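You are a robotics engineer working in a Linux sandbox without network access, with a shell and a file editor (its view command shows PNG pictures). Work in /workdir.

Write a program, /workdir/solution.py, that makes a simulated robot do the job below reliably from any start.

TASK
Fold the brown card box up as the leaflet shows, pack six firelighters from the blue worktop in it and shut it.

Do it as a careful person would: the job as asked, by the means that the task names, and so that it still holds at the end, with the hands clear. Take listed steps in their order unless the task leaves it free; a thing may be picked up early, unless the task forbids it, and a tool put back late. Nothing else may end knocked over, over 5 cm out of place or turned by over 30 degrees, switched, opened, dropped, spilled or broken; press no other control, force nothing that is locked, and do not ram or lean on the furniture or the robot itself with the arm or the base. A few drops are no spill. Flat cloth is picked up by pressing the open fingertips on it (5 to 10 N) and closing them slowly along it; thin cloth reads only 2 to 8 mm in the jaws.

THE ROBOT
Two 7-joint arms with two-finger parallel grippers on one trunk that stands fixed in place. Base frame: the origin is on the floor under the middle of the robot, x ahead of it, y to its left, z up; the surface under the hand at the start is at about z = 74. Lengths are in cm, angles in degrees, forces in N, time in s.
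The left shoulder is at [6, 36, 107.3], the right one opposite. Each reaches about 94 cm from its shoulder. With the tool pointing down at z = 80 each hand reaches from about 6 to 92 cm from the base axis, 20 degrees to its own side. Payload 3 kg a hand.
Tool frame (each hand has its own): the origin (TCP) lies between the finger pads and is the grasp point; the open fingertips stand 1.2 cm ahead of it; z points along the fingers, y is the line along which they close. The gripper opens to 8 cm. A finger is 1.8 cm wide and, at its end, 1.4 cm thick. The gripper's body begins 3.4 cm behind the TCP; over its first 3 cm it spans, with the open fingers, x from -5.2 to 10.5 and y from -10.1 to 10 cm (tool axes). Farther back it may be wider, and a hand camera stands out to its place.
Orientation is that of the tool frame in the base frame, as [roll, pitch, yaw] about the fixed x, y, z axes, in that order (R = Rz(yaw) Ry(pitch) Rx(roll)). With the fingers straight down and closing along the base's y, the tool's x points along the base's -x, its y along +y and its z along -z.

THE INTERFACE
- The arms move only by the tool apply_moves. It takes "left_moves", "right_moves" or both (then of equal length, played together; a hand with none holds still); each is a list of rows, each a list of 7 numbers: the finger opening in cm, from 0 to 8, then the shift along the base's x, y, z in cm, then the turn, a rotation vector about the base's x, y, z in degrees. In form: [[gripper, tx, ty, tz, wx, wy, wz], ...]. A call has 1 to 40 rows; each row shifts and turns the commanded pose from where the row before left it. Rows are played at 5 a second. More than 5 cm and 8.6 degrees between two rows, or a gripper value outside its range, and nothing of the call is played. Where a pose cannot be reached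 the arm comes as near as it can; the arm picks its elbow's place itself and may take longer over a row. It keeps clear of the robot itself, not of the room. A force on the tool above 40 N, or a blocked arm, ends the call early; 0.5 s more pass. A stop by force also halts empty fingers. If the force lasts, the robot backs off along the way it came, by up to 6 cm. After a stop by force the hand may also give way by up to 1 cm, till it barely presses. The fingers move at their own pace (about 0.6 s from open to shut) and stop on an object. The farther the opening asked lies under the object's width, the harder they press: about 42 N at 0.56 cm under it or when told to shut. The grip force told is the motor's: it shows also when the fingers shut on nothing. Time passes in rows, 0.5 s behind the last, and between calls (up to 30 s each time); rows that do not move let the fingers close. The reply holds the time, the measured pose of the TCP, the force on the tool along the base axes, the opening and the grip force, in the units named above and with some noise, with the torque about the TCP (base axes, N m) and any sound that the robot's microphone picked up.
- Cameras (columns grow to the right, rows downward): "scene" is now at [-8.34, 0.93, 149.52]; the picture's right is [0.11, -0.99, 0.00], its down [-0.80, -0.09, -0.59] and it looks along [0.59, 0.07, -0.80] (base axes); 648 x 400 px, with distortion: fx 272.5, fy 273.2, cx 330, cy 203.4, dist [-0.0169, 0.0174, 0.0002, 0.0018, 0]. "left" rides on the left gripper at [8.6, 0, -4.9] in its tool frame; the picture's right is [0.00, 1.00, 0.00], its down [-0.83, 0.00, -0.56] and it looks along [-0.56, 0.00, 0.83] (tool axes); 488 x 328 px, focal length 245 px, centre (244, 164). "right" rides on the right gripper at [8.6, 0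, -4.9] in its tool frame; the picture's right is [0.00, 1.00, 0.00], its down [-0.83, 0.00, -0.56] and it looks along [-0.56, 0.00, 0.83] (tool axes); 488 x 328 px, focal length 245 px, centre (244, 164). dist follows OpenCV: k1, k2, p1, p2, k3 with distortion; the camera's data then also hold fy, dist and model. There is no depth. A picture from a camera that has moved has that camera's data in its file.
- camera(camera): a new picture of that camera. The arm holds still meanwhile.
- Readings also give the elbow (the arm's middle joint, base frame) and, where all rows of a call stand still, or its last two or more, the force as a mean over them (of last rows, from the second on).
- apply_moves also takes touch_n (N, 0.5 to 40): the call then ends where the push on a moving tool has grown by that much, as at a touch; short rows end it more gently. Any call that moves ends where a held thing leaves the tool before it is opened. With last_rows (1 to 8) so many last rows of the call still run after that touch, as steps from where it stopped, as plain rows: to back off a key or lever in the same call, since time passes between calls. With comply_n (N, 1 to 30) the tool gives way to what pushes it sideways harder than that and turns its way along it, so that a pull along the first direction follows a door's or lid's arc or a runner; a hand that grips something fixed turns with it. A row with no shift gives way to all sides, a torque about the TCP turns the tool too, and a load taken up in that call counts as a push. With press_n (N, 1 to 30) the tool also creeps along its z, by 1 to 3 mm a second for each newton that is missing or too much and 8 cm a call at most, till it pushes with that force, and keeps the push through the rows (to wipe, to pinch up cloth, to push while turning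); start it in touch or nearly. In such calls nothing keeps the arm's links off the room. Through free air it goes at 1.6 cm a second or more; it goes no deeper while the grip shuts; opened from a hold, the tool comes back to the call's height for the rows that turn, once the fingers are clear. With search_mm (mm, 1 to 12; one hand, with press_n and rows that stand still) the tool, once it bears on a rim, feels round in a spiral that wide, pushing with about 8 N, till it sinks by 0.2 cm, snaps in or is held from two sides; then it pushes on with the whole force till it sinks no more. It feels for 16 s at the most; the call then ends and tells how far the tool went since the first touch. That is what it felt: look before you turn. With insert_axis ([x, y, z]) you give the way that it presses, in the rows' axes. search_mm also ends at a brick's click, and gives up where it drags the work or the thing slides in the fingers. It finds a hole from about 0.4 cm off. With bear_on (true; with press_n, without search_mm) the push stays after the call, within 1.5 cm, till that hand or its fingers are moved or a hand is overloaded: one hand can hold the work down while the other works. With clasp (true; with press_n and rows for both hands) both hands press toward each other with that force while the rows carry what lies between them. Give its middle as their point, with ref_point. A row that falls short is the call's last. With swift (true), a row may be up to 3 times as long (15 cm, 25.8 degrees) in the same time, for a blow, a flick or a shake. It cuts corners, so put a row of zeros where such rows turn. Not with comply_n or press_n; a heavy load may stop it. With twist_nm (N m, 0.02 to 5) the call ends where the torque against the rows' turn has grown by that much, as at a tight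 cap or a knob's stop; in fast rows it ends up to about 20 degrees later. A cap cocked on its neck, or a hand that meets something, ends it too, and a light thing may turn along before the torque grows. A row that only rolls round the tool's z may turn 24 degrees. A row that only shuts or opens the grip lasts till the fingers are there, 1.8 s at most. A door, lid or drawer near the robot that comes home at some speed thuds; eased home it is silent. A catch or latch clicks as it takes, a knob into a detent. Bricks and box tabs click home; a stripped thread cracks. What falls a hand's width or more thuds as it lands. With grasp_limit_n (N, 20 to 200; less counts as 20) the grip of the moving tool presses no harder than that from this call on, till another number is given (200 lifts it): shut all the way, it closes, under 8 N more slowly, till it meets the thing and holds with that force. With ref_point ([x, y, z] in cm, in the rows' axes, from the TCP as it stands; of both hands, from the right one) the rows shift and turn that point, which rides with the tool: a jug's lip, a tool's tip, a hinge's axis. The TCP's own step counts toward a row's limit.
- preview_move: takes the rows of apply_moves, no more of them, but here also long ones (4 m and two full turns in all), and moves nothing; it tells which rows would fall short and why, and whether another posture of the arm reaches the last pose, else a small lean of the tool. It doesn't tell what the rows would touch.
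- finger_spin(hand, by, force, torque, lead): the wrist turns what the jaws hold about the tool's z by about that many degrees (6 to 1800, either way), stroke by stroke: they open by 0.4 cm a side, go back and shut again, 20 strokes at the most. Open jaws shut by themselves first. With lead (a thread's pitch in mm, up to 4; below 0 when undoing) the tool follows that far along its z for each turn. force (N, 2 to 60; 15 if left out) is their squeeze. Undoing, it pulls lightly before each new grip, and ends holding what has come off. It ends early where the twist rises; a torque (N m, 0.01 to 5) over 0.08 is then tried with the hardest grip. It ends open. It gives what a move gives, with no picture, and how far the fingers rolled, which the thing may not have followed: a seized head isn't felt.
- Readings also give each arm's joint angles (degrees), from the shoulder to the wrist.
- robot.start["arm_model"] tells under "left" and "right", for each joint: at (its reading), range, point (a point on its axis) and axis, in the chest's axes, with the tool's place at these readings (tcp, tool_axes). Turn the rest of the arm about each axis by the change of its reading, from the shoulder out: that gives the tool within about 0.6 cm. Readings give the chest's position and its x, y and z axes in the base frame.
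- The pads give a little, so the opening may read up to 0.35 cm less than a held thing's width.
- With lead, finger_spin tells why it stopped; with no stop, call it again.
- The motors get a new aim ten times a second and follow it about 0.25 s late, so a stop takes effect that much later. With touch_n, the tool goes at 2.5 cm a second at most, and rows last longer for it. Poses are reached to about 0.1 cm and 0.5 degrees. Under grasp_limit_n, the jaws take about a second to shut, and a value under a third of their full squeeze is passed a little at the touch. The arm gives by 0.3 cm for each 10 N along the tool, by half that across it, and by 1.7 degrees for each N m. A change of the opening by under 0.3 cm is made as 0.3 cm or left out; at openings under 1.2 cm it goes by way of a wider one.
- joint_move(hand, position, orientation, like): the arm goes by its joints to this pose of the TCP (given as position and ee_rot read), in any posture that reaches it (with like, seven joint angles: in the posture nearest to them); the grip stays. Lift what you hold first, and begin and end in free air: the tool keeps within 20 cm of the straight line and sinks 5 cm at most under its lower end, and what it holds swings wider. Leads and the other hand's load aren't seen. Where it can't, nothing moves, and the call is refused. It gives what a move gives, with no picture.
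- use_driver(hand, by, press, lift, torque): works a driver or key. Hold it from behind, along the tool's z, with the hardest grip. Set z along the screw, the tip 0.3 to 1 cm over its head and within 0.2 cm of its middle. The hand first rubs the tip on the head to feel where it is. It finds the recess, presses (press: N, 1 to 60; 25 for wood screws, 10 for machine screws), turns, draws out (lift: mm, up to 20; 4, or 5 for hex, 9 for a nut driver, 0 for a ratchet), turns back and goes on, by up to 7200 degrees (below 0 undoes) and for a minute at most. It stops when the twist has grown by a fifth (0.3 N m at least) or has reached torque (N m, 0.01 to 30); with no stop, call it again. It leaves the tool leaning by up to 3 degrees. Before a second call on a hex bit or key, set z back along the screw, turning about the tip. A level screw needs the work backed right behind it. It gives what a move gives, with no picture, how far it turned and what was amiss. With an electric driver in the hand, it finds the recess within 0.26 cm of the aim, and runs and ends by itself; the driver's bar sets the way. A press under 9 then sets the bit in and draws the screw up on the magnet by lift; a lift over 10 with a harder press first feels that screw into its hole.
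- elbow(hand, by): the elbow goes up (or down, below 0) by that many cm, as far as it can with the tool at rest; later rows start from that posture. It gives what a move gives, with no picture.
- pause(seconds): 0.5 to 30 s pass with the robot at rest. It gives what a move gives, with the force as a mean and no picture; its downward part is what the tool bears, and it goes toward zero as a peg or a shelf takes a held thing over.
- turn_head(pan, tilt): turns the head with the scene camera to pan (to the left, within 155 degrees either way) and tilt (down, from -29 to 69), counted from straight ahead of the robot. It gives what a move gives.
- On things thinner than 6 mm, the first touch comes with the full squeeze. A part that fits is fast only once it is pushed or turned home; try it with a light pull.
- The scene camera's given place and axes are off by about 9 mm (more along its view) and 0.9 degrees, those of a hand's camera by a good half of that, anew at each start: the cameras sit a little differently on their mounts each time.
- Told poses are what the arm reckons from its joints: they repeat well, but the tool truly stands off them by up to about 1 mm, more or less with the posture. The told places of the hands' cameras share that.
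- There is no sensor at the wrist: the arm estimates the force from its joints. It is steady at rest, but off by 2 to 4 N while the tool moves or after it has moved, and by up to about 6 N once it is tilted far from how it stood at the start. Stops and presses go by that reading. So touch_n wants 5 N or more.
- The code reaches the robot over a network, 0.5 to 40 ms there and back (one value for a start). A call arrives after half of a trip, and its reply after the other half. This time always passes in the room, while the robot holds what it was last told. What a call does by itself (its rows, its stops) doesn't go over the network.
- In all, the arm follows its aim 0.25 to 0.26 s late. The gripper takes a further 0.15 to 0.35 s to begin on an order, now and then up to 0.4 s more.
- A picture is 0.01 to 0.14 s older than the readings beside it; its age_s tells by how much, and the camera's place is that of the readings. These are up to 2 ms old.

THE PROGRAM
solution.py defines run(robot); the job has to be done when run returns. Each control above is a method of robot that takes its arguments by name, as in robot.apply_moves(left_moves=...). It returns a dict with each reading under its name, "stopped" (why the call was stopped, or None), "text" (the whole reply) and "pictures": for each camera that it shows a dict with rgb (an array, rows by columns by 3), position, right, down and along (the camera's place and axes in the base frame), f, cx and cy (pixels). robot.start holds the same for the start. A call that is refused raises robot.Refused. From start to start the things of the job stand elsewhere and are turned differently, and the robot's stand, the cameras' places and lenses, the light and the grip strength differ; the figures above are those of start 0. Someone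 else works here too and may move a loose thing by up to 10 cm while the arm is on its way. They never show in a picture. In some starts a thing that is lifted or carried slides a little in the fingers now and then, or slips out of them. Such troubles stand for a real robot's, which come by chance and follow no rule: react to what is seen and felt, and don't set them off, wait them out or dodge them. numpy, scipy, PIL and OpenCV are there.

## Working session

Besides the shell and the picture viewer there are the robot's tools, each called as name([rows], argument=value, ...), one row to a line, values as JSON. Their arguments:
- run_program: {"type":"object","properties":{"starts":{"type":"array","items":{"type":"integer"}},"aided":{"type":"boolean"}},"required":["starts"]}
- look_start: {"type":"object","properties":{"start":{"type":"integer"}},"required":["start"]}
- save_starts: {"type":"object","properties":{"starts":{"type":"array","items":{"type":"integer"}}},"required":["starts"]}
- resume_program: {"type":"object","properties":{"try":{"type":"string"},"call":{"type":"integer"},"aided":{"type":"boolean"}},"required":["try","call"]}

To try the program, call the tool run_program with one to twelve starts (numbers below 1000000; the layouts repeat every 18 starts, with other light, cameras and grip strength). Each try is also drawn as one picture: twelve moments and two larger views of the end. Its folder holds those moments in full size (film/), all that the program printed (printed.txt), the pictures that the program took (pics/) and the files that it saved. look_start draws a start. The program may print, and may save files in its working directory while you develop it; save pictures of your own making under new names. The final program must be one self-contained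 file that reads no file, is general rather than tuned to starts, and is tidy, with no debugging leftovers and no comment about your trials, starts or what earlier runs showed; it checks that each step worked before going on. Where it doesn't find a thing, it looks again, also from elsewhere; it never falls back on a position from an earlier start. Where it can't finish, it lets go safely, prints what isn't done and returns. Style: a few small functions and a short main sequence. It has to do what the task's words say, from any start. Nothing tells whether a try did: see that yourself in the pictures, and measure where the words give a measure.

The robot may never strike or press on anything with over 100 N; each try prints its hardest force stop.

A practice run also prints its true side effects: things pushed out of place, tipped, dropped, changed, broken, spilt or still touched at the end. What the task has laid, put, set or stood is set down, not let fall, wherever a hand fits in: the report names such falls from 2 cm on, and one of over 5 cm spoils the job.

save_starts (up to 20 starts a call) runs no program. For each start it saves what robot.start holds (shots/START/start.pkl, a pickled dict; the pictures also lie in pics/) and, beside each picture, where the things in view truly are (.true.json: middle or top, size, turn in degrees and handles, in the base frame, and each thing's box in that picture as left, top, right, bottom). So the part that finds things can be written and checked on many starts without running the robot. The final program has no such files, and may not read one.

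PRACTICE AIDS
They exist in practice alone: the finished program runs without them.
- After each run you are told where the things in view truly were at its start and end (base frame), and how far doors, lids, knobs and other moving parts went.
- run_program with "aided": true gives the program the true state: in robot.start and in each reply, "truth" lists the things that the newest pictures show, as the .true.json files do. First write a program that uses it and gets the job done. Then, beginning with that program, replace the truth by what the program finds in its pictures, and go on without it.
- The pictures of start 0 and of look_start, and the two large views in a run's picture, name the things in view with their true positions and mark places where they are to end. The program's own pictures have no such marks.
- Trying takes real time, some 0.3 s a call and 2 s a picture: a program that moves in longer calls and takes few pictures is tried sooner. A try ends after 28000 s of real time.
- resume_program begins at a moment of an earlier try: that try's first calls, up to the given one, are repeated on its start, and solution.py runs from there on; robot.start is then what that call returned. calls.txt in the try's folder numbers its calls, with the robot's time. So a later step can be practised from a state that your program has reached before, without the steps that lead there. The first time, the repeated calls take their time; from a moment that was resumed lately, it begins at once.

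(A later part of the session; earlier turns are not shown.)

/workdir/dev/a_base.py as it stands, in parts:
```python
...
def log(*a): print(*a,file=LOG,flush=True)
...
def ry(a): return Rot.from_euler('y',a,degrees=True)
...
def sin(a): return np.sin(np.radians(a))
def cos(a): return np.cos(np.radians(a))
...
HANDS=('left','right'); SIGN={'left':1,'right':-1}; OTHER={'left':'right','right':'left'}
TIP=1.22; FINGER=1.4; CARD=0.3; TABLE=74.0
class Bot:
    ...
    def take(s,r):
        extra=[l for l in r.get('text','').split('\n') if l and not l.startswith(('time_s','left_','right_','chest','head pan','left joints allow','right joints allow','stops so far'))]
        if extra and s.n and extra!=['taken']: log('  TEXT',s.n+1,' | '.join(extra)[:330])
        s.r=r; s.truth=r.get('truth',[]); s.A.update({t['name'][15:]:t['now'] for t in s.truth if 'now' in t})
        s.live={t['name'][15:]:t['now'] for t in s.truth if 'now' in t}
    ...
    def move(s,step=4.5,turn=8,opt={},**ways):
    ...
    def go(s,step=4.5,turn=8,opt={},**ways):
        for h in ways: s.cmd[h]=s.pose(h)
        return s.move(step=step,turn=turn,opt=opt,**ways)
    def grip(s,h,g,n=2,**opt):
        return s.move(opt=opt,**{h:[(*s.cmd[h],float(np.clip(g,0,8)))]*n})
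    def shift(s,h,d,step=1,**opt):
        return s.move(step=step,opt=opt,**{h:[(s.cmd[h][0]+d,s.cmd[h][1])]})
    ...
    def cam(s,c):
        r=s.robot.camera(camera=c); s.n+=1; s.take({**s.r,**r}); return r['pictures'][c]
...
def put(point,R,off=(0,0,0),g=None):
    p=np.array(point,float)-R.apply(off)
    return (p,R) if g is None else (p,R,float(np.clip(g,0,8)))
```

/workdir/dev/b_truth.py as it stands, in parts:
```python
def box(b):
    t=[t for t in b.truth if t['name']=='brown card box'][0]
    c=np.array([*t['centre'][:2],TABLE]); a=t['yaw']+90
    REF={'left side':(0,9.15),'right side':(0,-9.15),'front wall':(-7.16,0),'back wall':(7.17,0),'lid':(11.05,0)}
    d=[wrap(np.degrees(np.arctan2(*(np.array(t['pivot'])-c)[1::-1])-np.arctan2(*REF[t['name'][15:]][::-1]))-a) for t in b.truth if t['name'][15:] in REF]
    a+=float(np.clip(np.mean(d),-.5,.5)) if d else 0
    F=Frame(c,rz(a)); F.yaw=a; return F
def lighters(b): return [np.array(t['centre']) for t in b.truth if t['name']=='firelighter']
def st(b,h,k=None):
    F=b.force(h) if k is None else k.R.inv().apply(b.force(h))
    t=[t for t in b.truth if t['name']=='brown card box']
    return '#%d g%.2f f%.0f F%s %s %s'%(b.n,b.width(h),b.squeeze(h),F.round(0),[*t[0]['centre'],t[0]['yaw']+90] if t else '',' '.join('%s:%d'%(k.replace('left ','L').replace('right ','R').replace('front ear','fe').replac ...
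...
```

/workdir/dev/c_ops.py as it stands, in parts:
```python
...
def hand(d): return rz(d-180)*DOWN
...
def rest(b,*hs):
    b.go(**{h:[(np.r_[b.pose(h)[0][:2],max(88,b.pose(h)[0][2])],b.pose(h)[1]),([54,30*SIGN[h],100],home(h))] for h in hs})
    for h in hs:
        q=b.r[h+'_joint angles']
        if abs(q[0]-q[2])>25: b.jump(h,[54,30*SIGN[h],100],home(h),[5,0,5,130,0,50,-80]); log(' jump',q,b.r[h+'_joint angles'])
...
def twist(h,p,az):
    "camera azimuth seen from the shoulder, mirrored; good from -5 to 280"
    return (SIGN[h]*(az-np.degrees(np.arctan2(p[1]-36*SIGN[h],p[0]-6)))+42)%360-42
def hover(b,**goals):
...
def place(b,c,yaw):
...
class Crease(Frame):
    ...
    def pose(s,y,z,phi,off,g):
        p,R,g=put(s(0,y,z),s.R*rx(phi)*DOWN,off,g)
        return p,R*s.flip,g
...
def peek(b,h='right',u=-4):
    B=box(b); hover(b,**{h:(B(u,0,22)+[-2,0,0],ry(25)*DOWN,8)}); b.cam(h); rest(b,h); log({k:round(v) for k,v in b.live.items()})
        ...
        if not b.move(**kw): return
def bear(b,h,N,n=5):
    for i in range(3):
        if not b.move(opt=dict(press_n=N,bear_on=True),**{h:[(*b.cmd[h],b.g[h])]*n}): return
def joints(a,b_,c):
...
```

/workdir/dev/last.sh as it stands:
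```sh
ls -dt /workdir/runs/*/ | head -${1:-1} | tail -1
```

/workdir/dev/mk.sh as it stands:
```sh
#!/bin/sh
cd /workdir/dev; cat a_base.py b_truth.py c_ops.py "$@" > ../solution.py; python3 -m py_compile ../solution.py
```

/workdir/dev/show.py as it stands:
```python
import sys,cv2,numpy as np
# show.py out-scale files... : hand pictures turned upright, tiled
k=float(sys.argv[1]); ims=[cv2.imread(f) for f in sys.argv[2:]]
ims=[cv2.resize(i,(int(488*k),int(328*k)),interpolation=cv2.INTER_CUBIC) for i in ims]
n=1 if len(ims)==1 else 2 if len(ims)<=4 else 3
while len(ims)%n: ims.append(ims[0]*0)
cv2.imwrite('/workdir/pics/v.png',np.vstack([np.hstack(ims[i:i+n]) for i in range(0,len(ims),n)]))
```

resume_program(try="runs/045_start1", call=414, aided=true)

```text
start 1: the program ran to its end; ended at 1493 s after 64 calls; force stops 1, the hardest at 40 N; side effects: none; picture: runs/046_start1/film.png
truly, at the start (base frame, cm): brown card box middle [46.3, -0.4, 74.1], turned -125.0 degrees; firelighter middle [37.2, 35.0, 75.3], turned -6.0 degrees; brown card box inside top [46.5, -0.5, 74.3], turned -125.0 degrees; firelighter middle [37.4, 24.2, 75.3], turned -78.0 degrees; firelighter middle [58.5, -30.3, 75.3], turned 84.0 degrees; firelighter middle [50.2, -28.5, 75.3], turned 168.0 degrees; firelighter middle [32.3, -26.0, 75.3], turned 84.0 degrees; firelighter middle [45.2, 28.1, 75.3], turned 3.0 degrees; brown card box right lid wing middle [55.3, -19.0, 74.1], turned to 0.0 degrees (shut 90.0, open 0.0); brown card box right back ear middle [47.4, -14.6, 74.1], turned to 0.0 degrees (shut 90.0, open 0.0); brown card box left front ear middle [45.0, 14.0, 74.1], turned to 0.0 degrees (shut 90.0, open 0.0); brown card box left side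 middle [52.7, 8.8, 74.1], turned to 0.0 degrees (shut 90.0, open 0.0); brown card box lid middle [60.9, -10.5, 74.1], turned to 0.0 degrees (shut 90.0, open 0.0); brown card box lid flap middle [67.6, -15.1, 74.1], turned to 0.0 degrees (shut 90.0, open 0.0); brown card box left back ear middle [60.1, 3.6, 74.1], turned to 0.0 degrees (shut 90.0, open 0.0); brown card box back wall middle [53.8, -5.6, 74.1], turned to -0.0 degrees (shut 90.0, open 0.0)
truly, at the end (base frame, cm): brown card box middle [31.7, 20.0, 74.2], turned 180.0 degrees; firelighter middle [36.5, 43.9, 75.3], turned -6.0 degrees; brown card box inside top [31.7, 19.8, 74.3], turned 180.0 degrees; firelighter middle [45.6, 43.9, 75.3], turned 2.0 degrees; firelighter middle [54.6, 44.1, 75.3], turned -77.0 degrees; firelighter middle [36.6, -44.1, 75.3], turned 84.0 degrees; firelighter middle [45.6, -44.1, 75.3], turned 168.0 degrees; firelighter middle [54.6, -44.1, 75.3], turned 84.0 degrees; brown card box left side middle [40.9, 19.9, 76.1], turned to 88.9 degrees (shut 90.0, open 0.0); brown card box wall top middle [31.7, 26.8, 78.1], turned to 89.1 degrees (shut 90.0, open 0.0); brown card box front wall middle [31.7, 27.2, 76.1], turned to 89.2 degrees (shut 90.0, open 0.0); brown card box inner wall middle [31.7, 26.4, 76.1], turned to 89.9 degrees (shut 90.0, open 0.0); brown card box left back ear middle [38.6, 12.8, 76.1], turned to 81.7 degrees (shut 90.0, open 0.0); brown card box back wall middle [31.6, 10.8, 74.2], turned to 0.0 degrees (shut 90.0, open 0.0); brown card box left lid wing middle [40.6, 2.0, 75.6], turned to 80.6 degrees (shut 90.0, open 0.0); leaflet middle [86.1, -11.1, 87.3], turned -97.0 degrees
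truly, parts that move: brown card box right lid wing turns from 90 (shut) to 0 (open) degrees: 0 at the start, 0 to 143.9 on the way, 84.9 at the end; brown card box right back ear turns from 90 (shut) to 0 (open) degrees: 0 at the start, 0 to 80.9 on the way, 80.9 at the end; brown card box left front ear turns from 90 (shut) to 0 (open) degrees: 0 at the start, 0 to 0 on the way, 0 at the end; brown card box left side turns from 90 (shut) to 0 (open) degrees: 0 at the start, 0 to 89 on the way, 88.9 at the end; brown card box lid turns from 90 (shut) to 0 (open) degrees: 0 at the start, -1.8 to 2.3 on the way, -0 at the end; brown card box lid flap turns from 90 (shut) to 0 (open) degrees: 0 at the start, 0 to 159.8 on the way, 94.5 at the end; brown card box left back ear turns from 90 (shut) to 0 (open) degrees: 0 at the start, 0 to 81.8 on the way, 81.7 at the end; brown card box back wall turns from 90 (shut) to 0 (open) degrees: -0 at the start, -0.9 to 0.2 on the way, 0 at the end
```

```bash
cd /workdir; cat $(dev/last.sh)/log.txt; python3 dev/show.py 2 $(dev/last.sh)/pics/*right.png;  grep camera $(dev/last.sh)/calls.txt | tail -5
```

```text
 steer left 90 11
  TEXT 2 left hand out of reach, approached as far as the arm can: row 9 (row 9: joint 4 at its end (1 is at the shoulder); short by 1.8 cm and 0.0 degrees)
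OFF 2 left [5.05 1.58 2.54] 0.4
  TEXT 3 left hand out of reach, approached as far as the arm can: row 1 (row 1: joint 4 at its end (1 is at the shoulder); short by 1.0 cm and 0.0 degrees)
OFF 3 left [4.84 1.39 8.75] 0.4
OFF 4 left [4.87 1.3  8.73] 0.3
  held #4 g0.00 f15 F[0. 0. 0.] [31.7, 20.0, 74.2, 270.0] 
OFF 5 left [4.77 1.3  8.77] 0.2
  moved #5 g0.00 f15 F[1. 1. 0.] [31.7, 20.0, 74.2, 270.0] Lw:68 lid flap:68 Rw:69
OFF 6 left [4.77 1.29 8.76] 0.1
 jump [-85.9, -68.1, 77.4, 130.7, 65.4, 84.9, -127.6] [3.1, -5.7, 4.0, 136.5, 0.5, 49.1, -83.2]
 want [44.6  0. ] 270 got [31.66 14.  ] 269.6
 steer left 90 11
  TEXT 11 left hand out of reach, approached as far as the arm can: row 9 (row 9: joint 4 at its end (1 is at the shoulder); short by 1.8 cm and 0.0 degrees)
OFF 11 left [5.11 1.56 2.52] 0.2
  TEXT 12 left hand out of reach, approached as far as the arm can: row 1 (row 1: joint 4 at its end (1 is at the shoulder); short by 1.0 cm and 0.0 degrees)
OFF 12 left [4.8  1.37 8.72] 0.3
OFF 13 left [4.81 1.35 8.72] 0.3
  held #13 g0.00 f22 F[ 1.  0. -0.] [31.7, 20.0, 74.2, 270.0] 
OFF 14 left [4.78 1.33 8.81] 0.3
  moved #14 g0.00 f22 F[ 0.  0. -0.] [31.7, 20.0, 74.2, 270.0] Lw:68 lid flap:68 Rw:69
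OFF 15 left [4.78 1.34 8.78] 0.3
 jump [-86.1, -69.5, 77.2, 130.5, 66.4, 86.1, -128.1] [6.8, -5.7, 0.3, 136.6, 0.4, 49.0, -83.3]
 want [44.6  0. ] 270 got [31.66 14.  ] 269.6
 steer left 90 11
  TEXT 20 left hand out of reach, approached as far as the arm can: row 9 (row 9: joint 4 at its end (1 is at the shoulder); short by 1.8 cm and 0.0 degrees)
OFF 20 left [5.08 1.61 2.54] 0.5
  TEXT 21 left hand out of reach, approached as far as the arm can: row 1 (row 1: joint 4 at its end (1 is at the shoulder); short by 1.0 cm and 0.0 degrees)
OFF 21 left [4.77 1.38 8.76] 0.5
OFF 22 left [4.78 1.43 8.77] 0.5
  held #22 g0.00 f10 F[ 1.  0. -0.] [31.7, 20.0, 74.2, 270.0] 
OFF 23 left [4.78 1.33 8.72] 0.4
  moved #23 g0.00 f9 F[ 1.  0. -1.] [31.7, 20.0, 74.2, 270.0] Lw:68 lid flap:68 Rw:69
OFF 24 left [4.78 1.35 8.72] 0.3
 jump [-86.8, -70.3, 77.0, 130.3, 67.0, 86.9, -128.8] [6.3, -5.6, 0.8, 136.4, 0.1, 49.0, -82.8]
 want [44.6  0. ] 270 got [31.66 14.  ] 269.6
 steer left 90 11
  TEXT 29 left hand out of reach, approached as far as the arm can: row 9 (row 9: joint 4 at its end (1 is at the shoulder); short by 1.6 cm and 0.0 degrees)
OFF 29 left [4.89 1.41 2.47] 0.2
  TEXT 30 left hand out of reach, approached as far as the arm can: row 1 (row 1: joint 4 at its end (1 is at the shoulder); short by 1.0 cm and 0.0 degrees)
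OFF 30 left [4.61 1.21 8.68] 0.2
OFF 31 left [4.61 1.21 8.68] 0.2
  held #31 g0.00 f0 F[ 1.  2. -1.] [31.7, 20.0, 74.2, 270.0] 
OFF 32 left [4.62 1.16 8.66] 0.5
  moved #32 g0.00 f0 F[0. 1. 1.] [31.7, 20.0, 74.2, 270.0] Lw:68 lid flap:68 Rw:69
OFF 33 left [4.61 1.16 8.66] 0.4
 jump [-86.2, -68.7, 77.4, 130.5, 65.9, 85.4, -128.1] [3.6, -5.7, 3.4, 136.6, 0.7, 49.0, -83.6]
 want [44.6  0. ] 270 got [31.66 14.  ] 269.6
  TEXT 40 stopped in row 3 (left hand): the force on the tool passed its limit at 40 N (the readings are from after the stop); the commanded pose is now the measured one
  push #44 g0.00 f30 F[-1.  1.  7.] [31.7, 20.0, 74.1, 270.0] Lw:136 lid flap:68
  held #44 g0.00 f30 F[-1.  1.  7.] [31.7, 20.0, 74.1, 270.0] Lw:136 lid flap:68
  off #45 g0.00 f30 F[-1. -1. -0.] [31.7, 20.0, 74.1, 270.0] Lw:81
  push #48 g0.00 f30 F[-2.  4.  5.] [31.7, 20.0, 74.1, 270.0] lid flap:68 Rw:144
  held #48 g0.00 f29 F[-2.  4.  5.] [31.7, 20.0, 74.1, 270.0] lid flap:68 Rw:144
  off #49 g0.00 f29 F[-0.  1.  0.] [31.7, 20.0, 74.1, 270.0] Rw:85
  push #52 g0.00 f29 F[-1.  2.  7.] [31.7, 20.0, 74.1, 270.0] lid flap:159
  held #52 g0.00 f30 F[-2.  2.  6.] [31.7, 20.0, 74.1, 270.0] lid flap:160
  off #53 g0.00 f29 F[-0.  0.  1.] [31.7, 20.0, 74.1, 270.0] lid flap:94
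 jump [-14.7, -5.5, 21.8, 136.8, 2.5, 48.6, -84.8] [3.3, -5.5, 3.8, 136.1, 0.3, 49.6, -83.2]
 jump [21.3, -6.1, -14.2, 136.8, -1.8, 48.9, -81.7] [12.9, -5.6, -5.7, 136.4, -0.6, 49.0, -82.4]
{'left side': 89, 'wall top': 89, 'front wall': 89, 'inner wall': 90, 'left back ear': 82, 'right front ear': 90, 'back wall': 0, 'left lid wing': 81}
442 1400.8 s camera
451 1418.2 s camera
474 1486.8 s camera
476 1490.1 s camera
478 1493.2 s camera
```

View /workdir/pics/v.png

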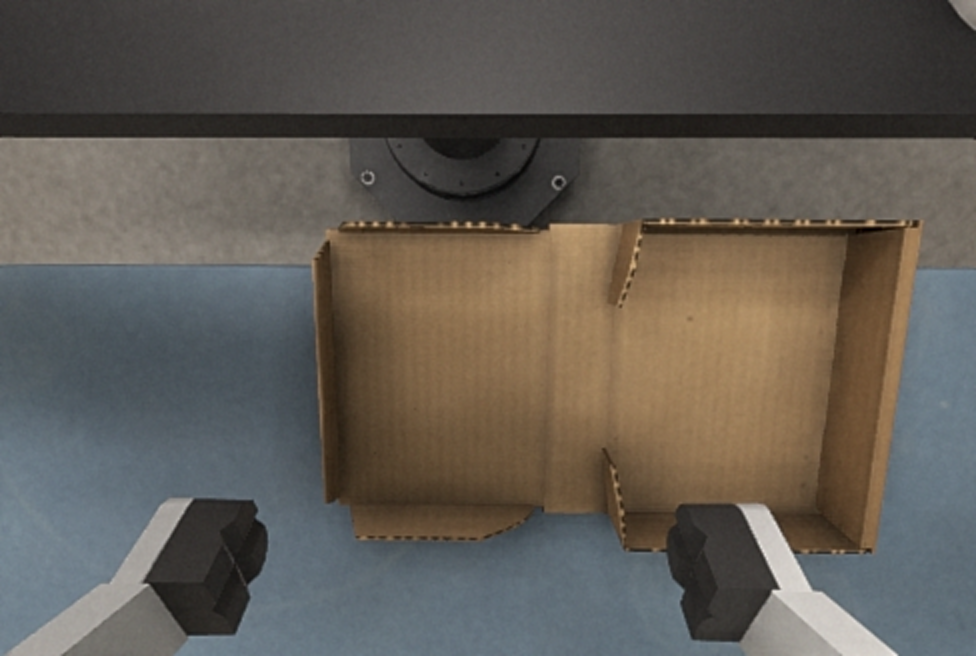

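```bash
cd /workdir
python3 - <<'EOF'
s=open('dev/c_ops.py').read()
s=s.replace("""def bear(b,h,N,n=5):
    for i in range(3):""","""def bear(b,h,N,n=5):
    b.move(opt=dict(press_n=6),**{h:[(*b.cmd[h],b.g[h])]*6}); b.cmd[h]=b.pose(h)
    for i in range(3):""")
s+='''
def lidpt(w,l,s,d=0):
    "point s along the lid and d toward its inner side, in (u,z)"
    e=lambda t:np.array([cos(t),sin(t)])
    return np.array([7.17,0.15])+3.88*e(w)+s*e(w+l)+d*e(w+l+90)
def back_up(b,h='right'):
    B=box(b); o=OTHER[h]
    H=lambda z:put(B(-3.5,0,CARD+z),hand(B.yaw+180),[0,0,TIP],0)
    hover(b,**{o:H(9)}); b.go(step=3,**{o:[H(0.4)]}); bear(b,o,20,5); log(' hold',st(b,o,B))
    K=Crease(B,'lid flap',h); K.o=B(0,0,0)
    def G(w,d,g):
        q=lidpt(w,0,13.34,d); return K.pose(q[0],q[1],w,[0,0,0],g)
    hover(b,**{h:G(0,9,4)}); b.go(step=2,**{h:[G(0,2.5,4)]}); b.grip(h,0,grasp_limit_n=200); log(' clamp',st(b,h,B))
    b.move(step=1,turn=4,**{h:[G(w,2.5,0) for w in range(5,46,5)]}); log(' lifted',st(b,h,B))
    b.take(b.robot.pause(seconds=6))
    b.move(step=1,turn=4,**{h:[G(w,2.5,0) for w in (40,35,30,26)]}); b.grip(h,3); b.go(**{h:[G(26,7,3)]}); log(' off',st(b,h,B))
    R=hand(B.yaw)
    def P(w,l,s,du=0,dz=0):
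        q=lidpt(w,l,s,-0.15); return put(B(q[0]+du,0,q[1]+dz),R,[-0.88,0,TIP],0)
    b.go(**{h:[P(26,0,13.5,3,7)]}); b.go(step=2,**{h:[P(26,0,13.5,1.5,-1.5)]})
    for ws in ((26,32,38,44),(50,56,62,68),(74,80,86,92)):
        b.move(step=0.7,**{h:[P(w,0,13.5,0,-1.5) for w in ws]}); log('  push',ws[-1],st(b,h,B))
    b.take(b.robot.pause(seconds=7))
    b.move(step=1,**{h:[P(w,0,13.5,0,-1.5) for w in (80,70,60,50,45)]}); b.go(**{h:[P(45,0,13.5,1,6)]}); log(' off',st(b,h,B))
    rest(b,*HANDS); b.cam('scene')
'''
open('dev/c_ops.py','w').write(s)
EOF
cat > dev/e26.py <<'EOF'
def run(robot):
    b=Bot(robot); b.edge=22.6; b.cam('scene'); b.handle=((0,9.15),90); b.mute=['ear','side','front','inner','top']
    place(b,np.array([b.edge+22,0]),-90)
    back_up(b)
    peek(b,u=5); b.cam('scene')
EOF
dev/mk.sh e26.py
```

```text
(no output)
```

resume_program(try="runs/046_start1", call=478, aided=true)

```text
start 1: the program ran to its end; ended at 1571 s after 36 calls; force stops 1, the hardest at 40 N; side effects: none; picture: runs/047_start1/film.png
truly, at the start (base frame, cm): brown card box middle [46.3, -0.4, 74.1], turned -125.0 degrees; firelighter middle [37.2, 35.0, 75.3], turned -6.0 degrees; brown card box inside top [46.5, -0.5, 74.3], turned -125.0 degrees; firelighter middle [37.4, 24.2, 75.3], turned -78.0 degrees; firelighter middle [58.5, -30.3, 75.3], turned 84.0 degrees; firelighter middle [50.2, -28.5, 75.3], turned 168.0 degrees; firelighter middle [32.3, -26.0, 75.3], turned 84.0 degrees; firelighter middle [45.2, 28.1, 75.3], turned 3.0 degrees; brown card box right lid wing middle [55.3, -19.0, 74.1], turned to 0.0 degrees (shut 90.0, open 0.0); brown card box right back ear middle [47.4, -14.6, 74.1], turned to 0.0 degrees (shut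 90.0, open 0.0); brown card box left front ear middle [45.0, 14.0, 74.1], turned to 0.0 degrees (shut 90.0, open 0.0); brown card box left side middle [52.7, 8.8, 74.1], turned to 0.0 degrees (shut 90.0, open 0.0); brown card box lid middle [60.9, -10.5, 74.1], turned to 0.0 degrees (shut 90.0, open 0.0); brown card box lid flap middle [67.6, -15.1, 74.1], turned to 0.0 degrees (shut 90.0, open 0.0); brown card box left back ear middle [60.1, 3.6, 74.1], turned to 0.0 degrees (shut 90.0, open 0.0); brown card box back wall middle [53.8, -5.6, 74.1], turned to -0.0 degrees (shut 90.0, open 0.0)
truly, at the end (base frame, cm): brown card box middle [44.7, 5.7, 74.1], turned 180.0 degrees; firelighter middle [36.5, 43.9, 75.3], turned -6.0 degrees; brown card box inside top [44.7, 5.6, 74.3], turned 180.0 degrees; firelighter middle [45.6, 43.9, 75.3], turned 2.0 degrees; firelighter middle [54.6, 44.1, 75.3], turned -77.0 degrees; firelighter middle [36.6, -44.1, 75.3], turned 84.0 degrees; firelighter middle [45.6, -44.1, 75.3], turned 168.0 degrees; firelighter middle [54.6, -44.1, 75.3], turned 84.0 degrees; brown card box lid flap middle [44.6, -18.2, 78.4], turned to 87.4 degrees (shut 90.0, open 0.0); brown card box wall top middle [44.7, 12.6, 78.1], turned to 89.1 degrees (shut 90.0, open 0.0); brown card box left lid wing middle [53.6, -11.9, 77.3], turned to 80.6 degrees (shut 90.0, open 0.0); brown card box front wall middle [44.7, 12.9, 76.1], turned to 89.2 degrees (shut 90.0, open 0.0); brown card box inner wall middle [44.7, 12.2, 76.1], turned to 89.9 degrees (shut 90.0, open 0.0); brown card box lid middle [44.6, -11.9, 75.9], turned to -0.9 degrees (shut 90.0, open 0.0); brown card box left side middle [53.8, 5.7, 76.1], turned to 89.1 degrees (shut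 90.0, open 0.0); brown card box right lid wing middle [35.8, -11.9, 77.3], turned to 84.9 degrees (shut 90.0, open 0.0)
truly, parts that move: brown card box right lid wing turns from 90 (shut) to 0 (open) degrees: 0 at the start, 0 to 143.9 on the way, 84.9 at the end; brown card box right back ear turns from 90 (shut) to 0 (open) degrees: 0 at the start, 0 to 81.2 on the way, 81.2 at the end; brown card box left front ear turns from 90 (shut) to 0 (open) degrees: 0 at the start, 0 to 0 on the way, 0 at the end; brown card box left side turns from 90 (shut) to 0 (open) degrees: 0 at the start, 0 to 89.5 on the way, 89.1 at the end; brown card box lid turns from 90 (shut) to 0 (open) degrees: 0 at the start, -0.9 to 12.8 on the way, -0.9 at the end; brown card box lid flap turns from 90 (shut) to 0 (open) degrees: 0 at the start, 0 to 159.8 on the way, 87.4 at the end; brown card box left back ear turns from 90 (shut) to 0 (open) degrees: 0 at the start, 0 to 82.1 on the way, 82.1 at the end; brown card box back wall turns from 90 (shut) to 0 (open) degrees: -0 at the start, -0.1 to 9.8 on the way, 9.8 at the end
```

```bash
cd /workdir; cat $(dev/last.sh)/log.txt; python3 dev/show.py 1.5 $(dev/last.sh)/pics/*right.png $(ls $(dev/last.sh)/pics/*scene.png | tail -1);  grep camera $(dev/last.sh)/calls.txt | tail -3
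```

```text
 steer left 90 11
  held #4 g0.27 f38 F[-0.  0.  0.] [31.6, 20.0, 74.2, 270.0] Lw:81
  moved #5 g0.27 f38 F[ 0. -0.  1.] [44.5, 5.9, 74.2, 270.0] Lw:81
 want [44.6  0. ] 270 got [44.6 -0.1] 270.0
 hold #13 g0.00 f27 F[-4. -5. 19.] [44.6, 5.9, 74.1, 270.0] 
 clamp #16 g0.27 f38 F[-2.  1.  1.] [44.6, 5.9, 74.1, 270.0] lid flap:89 Rw:85
  TEXT 17 right hand out of reach, approached as far as the arm can: row 17 (row 17: the arm would meet the other arm; short by 0.7 cm and 2.0 degrees)
OFF 17 right [-0.01 -1.09 -0.94] 4.7
 lifted #17 g0.27 f38 F[ 2.  1. -1.] [44.7, 5.8, 74.1, 270.0] lid:13 lid flap:87 Rw:85
OFF 18 right [-0.01 -0.86 -0.94] 5.2
OFF 19 right [-0.04 -0.85 -0.92] 5.3
 off #20 g2.98 f0 F[ 1. -1.  1.] [44.7, 5.7, 74.1, 270.0] back:10 lid flap:87
  push 44 #23 g0.00 f29 F[0. 0. 1.] [44.7, 5.7, 74.1, 270.0] lid flap:87 Rw:85
  push 68 #24 g0.00 f30 F[ 1. -0.  1.] [44.7, 5.7, 74.1, 270.0] back:10
  push 92 #25 g0.00 f29 F[ 0. -0.  1.] [44.7, 5.7, 74.1, 270.0] back:10
 off #27 g0.00 f30 F[-0. -1.  0.] [44.7, 5.7, 74.1, 270.0] back:10
 jump [23.2, -5.9, -16.0, 136.5, -2.1, 49.2, -81.3] [12.3, -5.5, -5.1, 136.4, -0.6, 49.1, -82.4]
{'lid flap': 87, 'wall top': 89, 'left lid wing': 81, 'front wall': 89, 'inner wall': 90, 'lid': -1, 'right front ear': 90, 'left side': 89}
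510 1563.9 s camera
512 1568.0 s camera
514 1571.1 s camera
```

View /workdir/pics/v.png

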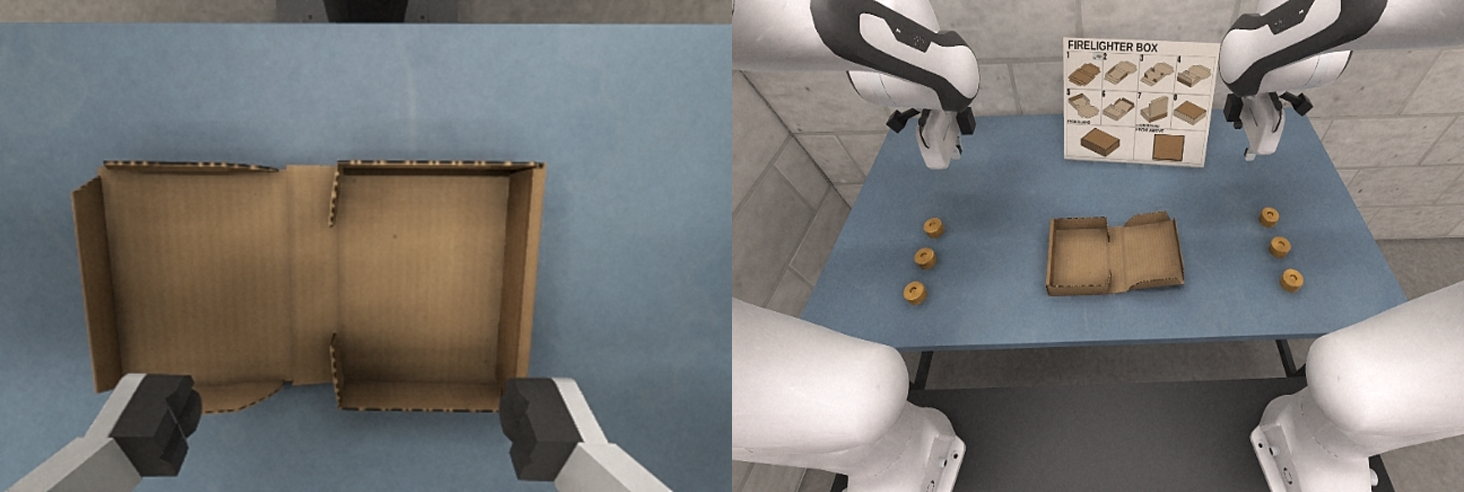

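```bash
cd /workdir; python3 - <<'EOF'
s=open('dev/c_ops.py').read()
s=s[:s.index('def back_up')]
s+='''def brace(b,o,B,lean=55,press=0.3):
    H=lambda z:put(B(-7.0,0,4.2+z),B.R*ry(-lean)*hand(0),[-0.88,0,TIP],0)
    hover(b,**{o:H(8)}); b.go(step=3,**{o:[H(0.8)]}); b.go(step=0.3,**{o:[H(-press)]}); log(' brace',st(b,o,B))
def pusher(B,w,l,s,lean,off=0):
    R=B.R*ry(lean)*hand(180); q=lidpt(w,l,s,-0.15-off)
    if w+l<90-lean: q=lidpt(w,l,13.34,-0.15-off); return put(B(q[0],0,q[1]),R,[0.88,0,TIP-13.34+s],0)
    return put(B(q[0],0,q[1]),R,[0.88 if w+l<180-lean else -0.88,0,TIP],0)
def back_up(b,h='right'):
    B=box(b); o=OTHER[h]; f=94
    brace(b,o,B)
    K=Crease(B,'lid flap',h); K.o=B(0,0,0)
    def G(w,d,g,lead=0):
        q=lidpt(w,0,13.34)+d*np.array([cos(w+f+lead),sin(w+f+lead)]); return K.pose(q[0],q[1],w+f+lead-90,[0,0,0],g)
    hover(b,**{h:G(0,9,4)}); b.go(step=2,**{h:[G(0,2.5,4)]}); b.grip(h,0,grasp_limit_n=200); log(' clamp',st(b,h,B))
    b.move(step=1,turn=4,**{h:[G(0,2.5,0,5)]+[G(w,2.5,0,5) for w in range(5,46,5)]}); log(' lifted',st(b,h,B))
    b.take(b.robot.pause(seconds=4))
    b.move(step=1,turn=4,**{h:[G(w,2.5,0,5) for w in (40,35,30,26)]}); b.grip(h,3); b.go(**{h:[G(26,7,3,5)]}); log(' off',st(b,h,B))
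    p,R,g=pusher(B,12,0,11.8,50)
    b.go(**{h:[(B(27,0,20),K.pose(0,0,0,[0,0,0],0)[1],0)]})
    hover(b,**{h:(p+B.R.apply([6,0,10]),R,0)}); b.go(step=2,**{h:[(p+B.R.apply([4,0,0]),R,0),(p,R,0)]})
    for ws in ((18,24,30,36,42),(50,56,62,68),(74,80,86,92)):
        b.move(step=1,**{h:[pusher(B,w,0,11.8,50) for w in ws]}); log('  push',ws[-1],st(b,h,B))
    b.take(b.robot.pause(seconds=7))
    b.move(step=1.5,**{h:[pusher(B,w,0,11.8,50) for w in (80,70,60,50,42)]}); log(' off',st(b,h,B))
def shut(b,h='right',s=7.5):
    B=box(b); o=OTHER[h]
    b.move(step=1,**{h:[pusher(B,w,0,s,60) for w in (42,50,60,70,80,91)]}); log('  push',st(b,h,B))
    for l in (20,40,50,60):
        b.move(step=0.5,turn=4,**{h:[pusher(B,91,t,s,min(60,90-t)) for t in (l-5,l)]}); log('  lid',l,st(b,h,B))
    b.move(**{o:[(b.cmd[o][0]+B.R.apply([-1,0,1]),b.cmd[o][1]),(b.cmd[o][0]+B.R.apply([-10,0,8]),b.cmd[o][1])]})
    for l in (66,72,76,80,84,88,90):
        b.move(step=0.3,turn=4,**{h:[pusher(B,90,l,s,90-l)]}); log('  lid',l,st(b,h,B))
    b.take(b.robot.pause(seconds=8))
    b.shift(h,[0,0,1],step=0.3); log('  off',st(b,h,B)); b.shift(h,[0,0,12],step=2); log('  off',st(b,h,B))
'''
open('dev/c_ops.py','w').write(s)
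EOF
cat > dev/e26.py <<'EOF'
def run(robot):
    b=Bot(robot); b.edge=22.6; b.cam('scene'); b.handle=((0,9.15),90); b.mute=['front','inner','top']
    place(b,np.array([b.edge+22,0]),-90)
    back_up(b); b.cam('left'); b.cam('scene'); shut(b); b.cam('left')
    rest(b,*HANDS); peek(b,u=5); b.cam('scene')
EOF
dev/mk.sh e26.py
```

```text
(no output)
```

resume_program(try="runs/046_start1", call=478, aided=true)

```text
start 1: the program ran to its end; ended at 1617 s after 54 calls; force stops 5, the hardest at 61 N; side effects: none; picture: runs/048_start1/film.png
truly, at the start (base frame, cm): brown card box middle [46.3, -0.4, 74.1], turned -125.0 degrees; firelighter middle [37.2, 35.0, 75.3], turned -6.0 degrees; brown card box inside top [46.5, -0.5, 74.3], turned -125.0 degrees; firelighter middle [37.4, 24.2, 75.3], turned -78.0 degrees; firelighter middle [58.5, -30.3, 75.3], turned 84.0 degrees; firelighter middle [50.2, -28.5, 75.3], turned 168.0 degrees; firelighter middle [32.3, -26.0, 75.3], turned 84.0 degrees; firelighter middle [45.2, 28.1, 75.3], turned 3.0 degrees; brown card box right lid wing middle [55.3, -19.0, 74.1], turned to 0.0 degrees (shut 90.0, open 0.0); brown card box right back ear middle [47.4, -14.6, 74.1], turned to 0.0 degrees (shut 90.0, open 0.0); brown card box left front ear middle [45.0, 14.0, 74.1], turned to 0.0 degrees (shut 90.0, open 0.0); brown card box left side middle [52.7, 8.8, 74.1], turned to 0.0 degrees (shut 90.0, open 0.0); brown card box lid middle [60.9, -10.5, 74.1], turned to 0.0 degrees (shut 90.0, open 0.0); brown card box lid flap middle [67.6, -15.1, 74.1], turned to 0.0 degrees (shut 90.0, open 0.0); brown card box left back ear middle [60.1, 3.6, 74.1], turned to 0.0 degrees (shut 90.0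, open 0.0); brown card box back wall middle [53.8, -5.6, 74.1], turned to -0.0 degrees (shut 90.0, open 0.0)
truly, at the end (base frame, cm): brown card box middle [44.4, 12.5, 74.2], turned -180.0 degrees; firelighter middle [36.5, 43.9, 75.3], turned -6.0 degrees; brown card box inside top [44.4, 12.4, 74.3], turned -180.0 degrees; firelighter middle [45.6, 43.9, 75.3], turned 2.0 degrees; firelighter middle [54.6, 44.1, 75.3], turned -77.0 degrees; firelighter middle [36.6, -44.1, 75.3], turned 84.0 degrees; firelighter middle [45.6, -44.1, 75.3], turned 168.0 degrees; firelighter middle [54.6, -44.1, 75.3], turned 84.0 degrees; brown card box wall top middle [44.4, 19.4, 78.0], turned to 95.0 degrees (shut 90.0, open 0.0); brown card box front wall middle [44.4, 19.7, 76.1], turned to 89.3 degrees (shut 90.0, open 0.0); brown card box inner wall middle [44.4, 19.0, 76.1], turned to 84.0 degrees (shut 90.0, open 0.0); brown card box left side middle [53.6, 12.5, 76.1], turned to 89.7 degrees (shut 90.0, open 0.0); brown card box lid flap middle [44.4, -10.8, 79.7], turned to 94.6 degrees (shut 90.0, open 0.0); brown card box left lid wing middle [53.4, -4.8, 77.9], turned to 80.5 degrees (shut 90.0, open 0.0); brown card box left back ear middle [51.4, 5.4, 76.1], turned to 81.7 degrees (shut 90.0, open 0.0); brown card box right side middle [35.2, 12.5, 76.1], turned to 89.7 degrees (shut 90.0, open 0.0)
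truly, parts that move: brown card box right lid wing turns from 90 (shut) to 0 (open) degrees: 0 at the start, 0 to 84.9 on the way, 84.9 at the end; brown card box right back ear turns from 90 (shut) to 0 (open) degrees: 0 at the start, 0 to 81.2 on the way, 81 at the end; brown card box left front ear turns from 90 (shut) to 0 (open) degrees: 0 at the start, 0 to 0 on the way, 0 at the end; brown card box left side turns from 90 (shut) to 0 (open) degrees: 0 at the start, 0 to 89.7 on the way, 89.7 at the end; brown card box lid turns from 90 (shut) to 0 (open) degrees: 0 at the start, 0 to 23.1 on the way, 8 at the end; brown card box lid flap turns from 90 (shut) to 0 (open) degrees: 0 at the start, 0 to 95.9 on the way, 94.6 at the end; brown card box left back ear turns from 90 (shut) to 0 (open) degrees: 0 at the start, 0 to 81.7 on the way, 81.7 at the end; brown card box back wall turns from 90 (shut) to 0 (open) degrees: -0 at the start, -0 to 11.8 on the way, 7.7 at the end
```

```bash
cd /workdir; cat $(dev/last.sh)/log.txt; python3 dev/show.py 1 $(dev/last.sh)/pics/*left.png $(dev/last.sh)/pics/*right.png $(ls $(dev/last.sh)/pics/*scene.png | tail -2);  grep camera $(dev/last.sh)/calls.txt | tail -5
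```

```text
 steer left 90 11
  held #4 g0.27 f38 F[0. 0. 0.] [31.6, 20.0, 74.2, 270.0] Lbe:82 Lw:81 Lside:89 Rbe:81
  moved #5 g0.27 f39 F[ 2. -1.  3.] [44.6, 6.0, 74.2, 270.0] Lbe:82 Lw:81 Lside:90 Rbe:81
 want [44.6  0. ] 270 got [44.6  0. ] 270.0
 brace #12 g0.00 f26 F[0. 2. 8.] [44.6, 6.0, 74.2, 270.0] Lbe:82 Lside:90 Rbe:81 Rside:90
 clamp #15 g0.27 f38 F[ 2. -0.  1.] [44.6, 5.9, 74.2, 270.0] Lw:81 Lside:90 lid flap:94 Rw:85
 lifted #16 g0.27 f38 F[4. 1. 1.] [44.6, 5.9, 74.4, 270.0] Lw:81 Lside:90 lid:23 lid flap:95 Rw:85
 off #19 g2.98 f0 F[ 1. -0.  1.] [44.6, 5.9, 74.1, 270.0] Lside:90 lid:7 lid flap:95 Rw:85 Rside:90
  push 42 #23 g0.00 f29 F[ 0. -2. -1.] [44.6, 5.1, 76.0, -90.0] Lw:81 Lside:90 lid:11 lid flap:95 Rw:85
  push 68 #24 g0.00 f30 F[-1. -2.  0.] [44.5, 5.2, 77.9, 270.0] back:12 Lw:81 lid:11 lid flap:95 Rw:85
  push 92 #25 g0.00 f30 F[ 1. -3.  1.] [44.4, 12.0, 77.9, 270.0] Lw:80 Lside:90 lid:11 lid flap:95 Rw:85
 off #26 g0.00 f30 F[-1. -2.  1.] [44.4, 11.4, 74.1, -90.0] Lbe:82 Lside:90 lid:6 lid flap:94 Rside:90
  push #29 g0.00 f29 F[ 1. -3.  1.] [44.4, 12.4, 74.1, -90.0] back:8 Lbe:82 Lside:90 lid:8 Rbe:81 Rside:90
  lid 20 #30 g0.00 f29 F[ 1. -3.  1.] [44.4, 12.4, 74.1, -90.0] back:8 Lbe:82 Lside:90 lid:8 Rbe:81 Rside:90
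  lid 40 #31 g0.00 f29 F[-1. -2.  1.] [44.4, 12.4, 74.1, -90.0] back:8 Lbe:82 Lside:90 lid:8 Rbe:81 Rside:90
  lid 50 #32 g0.00 f29 F[ 1. -2.  1.] [44.4, 12.4, 74.1, -90.0] back:8 Lbe:82 Lside:90 lid:8 Rbe:81 Rside:90
  lid 60 #33 g0.00 f30 F[-0. -1.  1.] [44.4, 12.4, 74.1, -90.0] back:8 Lbe:82 Lside:90 lid:8 Rbe:81 Rside:90
  TEXT 34 stopped in row 4 (left hand): the force on the tool passed its limit at 61 N (the readings are from after the stop) (hand on the other arm); the commanded pose is now the measured one
OFF 35 right [-0.29  1.51  2.22] 0.8
  lid 66 #35 g0.00 f29 F[ 3. -2. 10.] [44.4, 12.4, 74.1, -90.0] back:8 Lbe:82 Lside:90 lid:8 Rbe:81 Rside:90
OFF 36 right [-0.09  1.36  2.85] 2.5
  lid 72 #36 g0.00 f30 F[ 9. -3. 20.] [44.4, 12.4, 74.1, -90.0] back:8 Lbe:82 Lside:90 lid:8 Rbe:81 Rside:90
OFF 37 right [0.09 1.33 3.29] 3.6
  lid 76 #37 g0.00 f30 F[14. -3. 29.] [44.4, 12.4, 74.1, -90.0] back:8 Lbe:82 Lside:90 lid:8 Rbe:81 Rside:90
  TEXT 38 stopped in row 2 (left hand): the force on the tool passed its limit at 40 N (the readings are from after the stop) (hand on the other arm); the commanded pose is now the measured one
  lid 80 #38 g0.00 f30 F[-0. -2.  2.] [44.4, 12.4, 74.1, -90.0] back:8 Lbe:82 Lside:90 lid:8 Rbe:81 Rside:90
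  TEXT 39 stopped in row 13 (left hand): the force on the tool passed its limit at 40 N (the readings are from after the stop) (hand on the other arm); the commanded pose is now the measured one
  lid 84 #39 g0.00 f29 F[-1. -2.  4.] [44.4, 12.4, 74.1, -90.0] back:8 Lbe:82 Lside:90 lid:8 Rbe:81 Rside:90
  TEXT 40 stopped in row 12 (left hand): the force on the tool passed its limit at 44 N (the readings are from after the stop) (hand on the other arm); the commanded pose is now the measured one
  lid 88 #40 g0.00 f29 F[-1. -1.  2.] [44.4, 12.4, 74.1, -90.0] back:8 Lbe:82 Lside:90 lid:8 Rbe:81 Rside:90
  TEXT 41 stopped in row 10 (right hand): the force on the tool passed its limit at 46 N (the readings are from after the stop) (hand on the other arm); the commanded pose is now the measured one
  lid 90 #41 g0.00 f0 F[ 0. -2.  4.] [44.4, 12.5, 74.1, -90.0] back:8 Lbe:82 Lside:90 lid:8 Rbe:81 Rside:90
  off #42 g0.00 f0 F[ 0. -1. -1.] [44.4, 12.5, 74.2, -90.0] back:8 Lbe:82 Lside:90 lid:8 Rbe:81 Rside:90
  off #43 g0.00 f0 F[ 0. -0.  1.] [44.4, 12.5, 74.2, -90.0] back:8 Lbe:82 Lside:90 lid:8 Rbe:81 Rside:90
  TEXT 45 right hand out of reach, approached as far as the arm can: row 5 (row 5: joint 7 at its end (1 is at the shoulder); short by 1.0 cm and 4.0 degrees)
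OFF 45 left [ -9.32 -11.43 -11.01] 161.0
OFF 45 right [-7.53 36.4  -3.71] 152.3
 jump [-80.8, 48.8, 84.5, 159.0, 31.8, 10.7, 78.5] [5.6, -5.5, 1.7, 136.3, -0.1, 49.3, -82.8]
 jump [117.8, 83.9, -98.4, 116.1, 86.2, 91.8, 118.9] [12.3, -5.6, -5.1, 136.4, -1.0, 49.1, -82.2]
{'wall top': 95, 'front wall': 89, 'inner wall': 84, 'left side': 90, 'lid flap': 95, 'left lid wing': 80, 'left back ear': 82, 'right side': 90}
507 1560.0 s camera
508 1560.0 s camera
525 1596.4 s camera
530 1613.7 s camera
532 1617.0 s camera
```

View /workdir/pics/v.png

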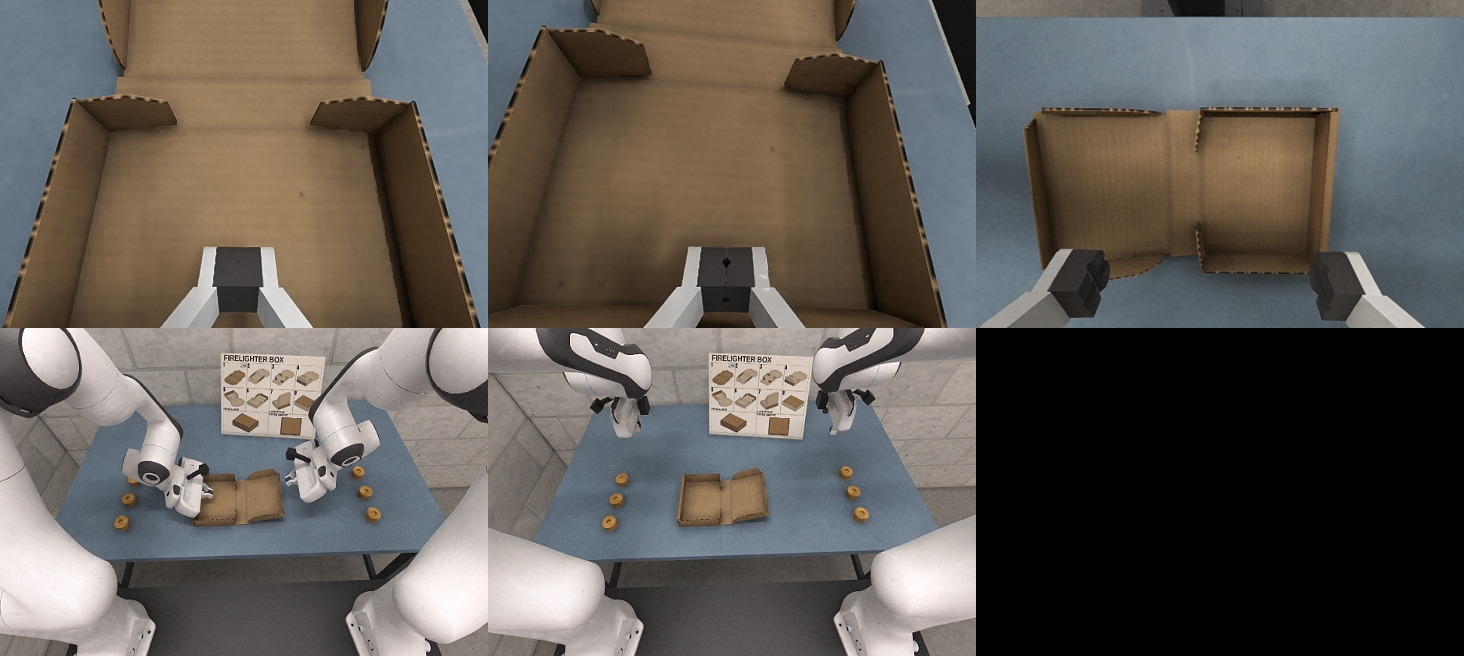

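```bash
cd /workdir
python3 - <<'EOF'
s=open('dev/c_ops.py').read()
s=s[:s.index('def brace')]
s+='''def pusher(B,w,l,s,lean,off=0,az=180):
    R=B.R*ry(lean)*hand(az); q=lidpt(w,l,s,-0.15-off); up=0.88 if az==180 else -0.88
    if w+l<90-lean: q=lidpt(w,l,13.34,-0.15-off); return put(B(q[0],0,q[1]),R,[up,0,TIP-13.34+s],0)
    return put(B(q[0],0,q[1]),R,[up if w+l<180-lean else -up,0,TIP],0)
def back_up(b,h='right'):
    B=box(b); o=OTHER[h]; v=8.7*SIGN[o]
    H=lambda z:put(B(-4.6,0,CARD+z),hand(B.yaw+180),[0,0,TIP],0)
    hover(b,**{o:H(9)}); b.go(step=3,**{o:[H(0.4)]}); bear(b,o,15,5); log(' hold',st(b,o,B))
    def G(w,d,g):
        q=lidpt(w,0,10,d); return B(q[0],v,q[1]),B.R*ry(-w*0.55)*hand(0),g
    hover(b,**{h:G(0,9,4)}); b.go(step=2,**{h:[G(0,2.2,4)]}); b.grip(h,0,grasp_limit_n=20); log(' clamp',st(b,h,B))
    b.move(step=1,turn=4,**{h:[G(w,2.2,0) for w in range(5,41,5)]}); log(' lifted',st(b,h,B))
    b.take(b.robot.pause(seconds=4))
    b.move(step=1,turn=4,**{h:[G(w,2.2,0) for w in (35,30,25,22)]}); log(' back',st(b,h,B)); b.grip(h,3); b.go(**{h:[G(22,8,3)]}); log(' off',st(b,h,B))
    p,R,g=pusher(B,12,0,11.8,50)
    hover(b,**{h:(p+B.R.apply([6,0,10]),R,0)}); b.go(step=2,**{h:[(p+B.R.apply([4,0,0]),R,0),(p,R,0)]})
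    for ws in ((18,24,30,36,42),(50,56,62,68),(74,80,86,92)):
        b.move(step=1,**{h:[pusher(B,w,0,11.8,50) for w in ws]}); log('  push',ws[-1],st(b,h,B))
    b.take(b.robot.pause(seconds=7))
    b.move(step=1.5,**{h:[pusher(B,w,0,11.8,50) for w in (80,70,60,50,42)]}); log(' off',st(b,h,B))
    b.shift(h,B.R.apply([6,0,3]),step=3)
    rest(b,*HANDS); b.cam('scene')
SPOTS=[(2.9,5,130),(2.9,-5,50),(-2.0,5,50),(-2.0,-5,130),(-2.0,0,45),(2.9,0,45)]
def pack(b):
    B=box(b)
    for (u,v,d),f in zip(SPOTS,sorted(lighters(b),key=lambda f:f[1])):
        h='left' if f[1]>0 else 'right'
        az=min((B.yaw+d+90+k for k in (0,180)),key=lambda a:abs(twist(h,B(u,v,0),a)-130))
        R=hand(az); hover(b,**{h:(np.r_[f[:2],84],R,7.5)}); b.go(step=2,**{h:[([*f[:2],76.3],R,7.5)]})
        b.grip(h,0,grasp_limit_n=20)
        b.go(**{h:[([*f[:2],86],R)]}); b.take(b.robot.pause(seconds=1)); log(' weight',b.r[h+'_mean force'])
        b.go(**{h:[(B(u,v,12),R)]}); b.go(step=1,**{h:[(B(u,v,2.65),R)]}); log(' set',st(b,h,B))
        b.grip(h,5.1); b.go(step=2,**{h:[(B(u,v,12),R)]}); rest(b,h)
    b.cam('scene')
def shut(b,h='right',s=12):
    B=box(b); o=OTHER[h]
    H=lambda z,du=0:put(B(-7.4+du,0,2.5+z),B.R*ry(-45)*hand(0),[0.88,0,TIP],0)
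    hover(b,**{o:H(8,-2)}); b.go(step=3,**{o:[H(0,-2),H(0)]})
    P=lambda w,l,off=0:pusher(B,w,l,s,min(35,max(90-l,0)),off,az=0)
    p,R,g=P(45,0); hover(b,**{h:(p+B.R.apply([4,0,6]),R,0)}); b.go(step=2,**{h:[P(45,0)]})
    b.move(step=1,**{h:[P(w,0) for w in (50,60,70,80,91)]}); log('  push',st(b,h,B))
    for l in (20,40,50):
        b.move(step=0.7,turn=4,**{h:[P(91,t) for t in (l-10,l-5,l)]}); log('  lid',l,st(b,h,B))
    b.move(**{o:[H(0,-8)]})
    for l in (60,66,72,76,80,84,88,90):
        b.move(step=0.3,turn=4,**{h:[P(90,l)]}); log('  lid',l,st(b,h,B))
    b.take(b.robot.pause(seconds=8))
    b.shift(h,[0,0,1],step=0.3); log('  off',st(b,h,B)); b.shift(h,[0,0,12],step=2); log('  off',st(b,h,B))
'''
open('dev/c_ops.py','w').write(s)
EOF
cat > dev/e26.py <<'EOF'
def run(robot):
    b=Bot(robot); b.edge=22.6; b.cam('scene'); b.handle=((0,9.15),90); b.mute=['front','inner','top','side']
    place(b,np.array([b.edge+22,0]),-90)
    back_up(b); pack(b); peek(b,u=0); b.cam('scene')
EOF
dev/mk.sh e26.py
```

```text
(no output)
```

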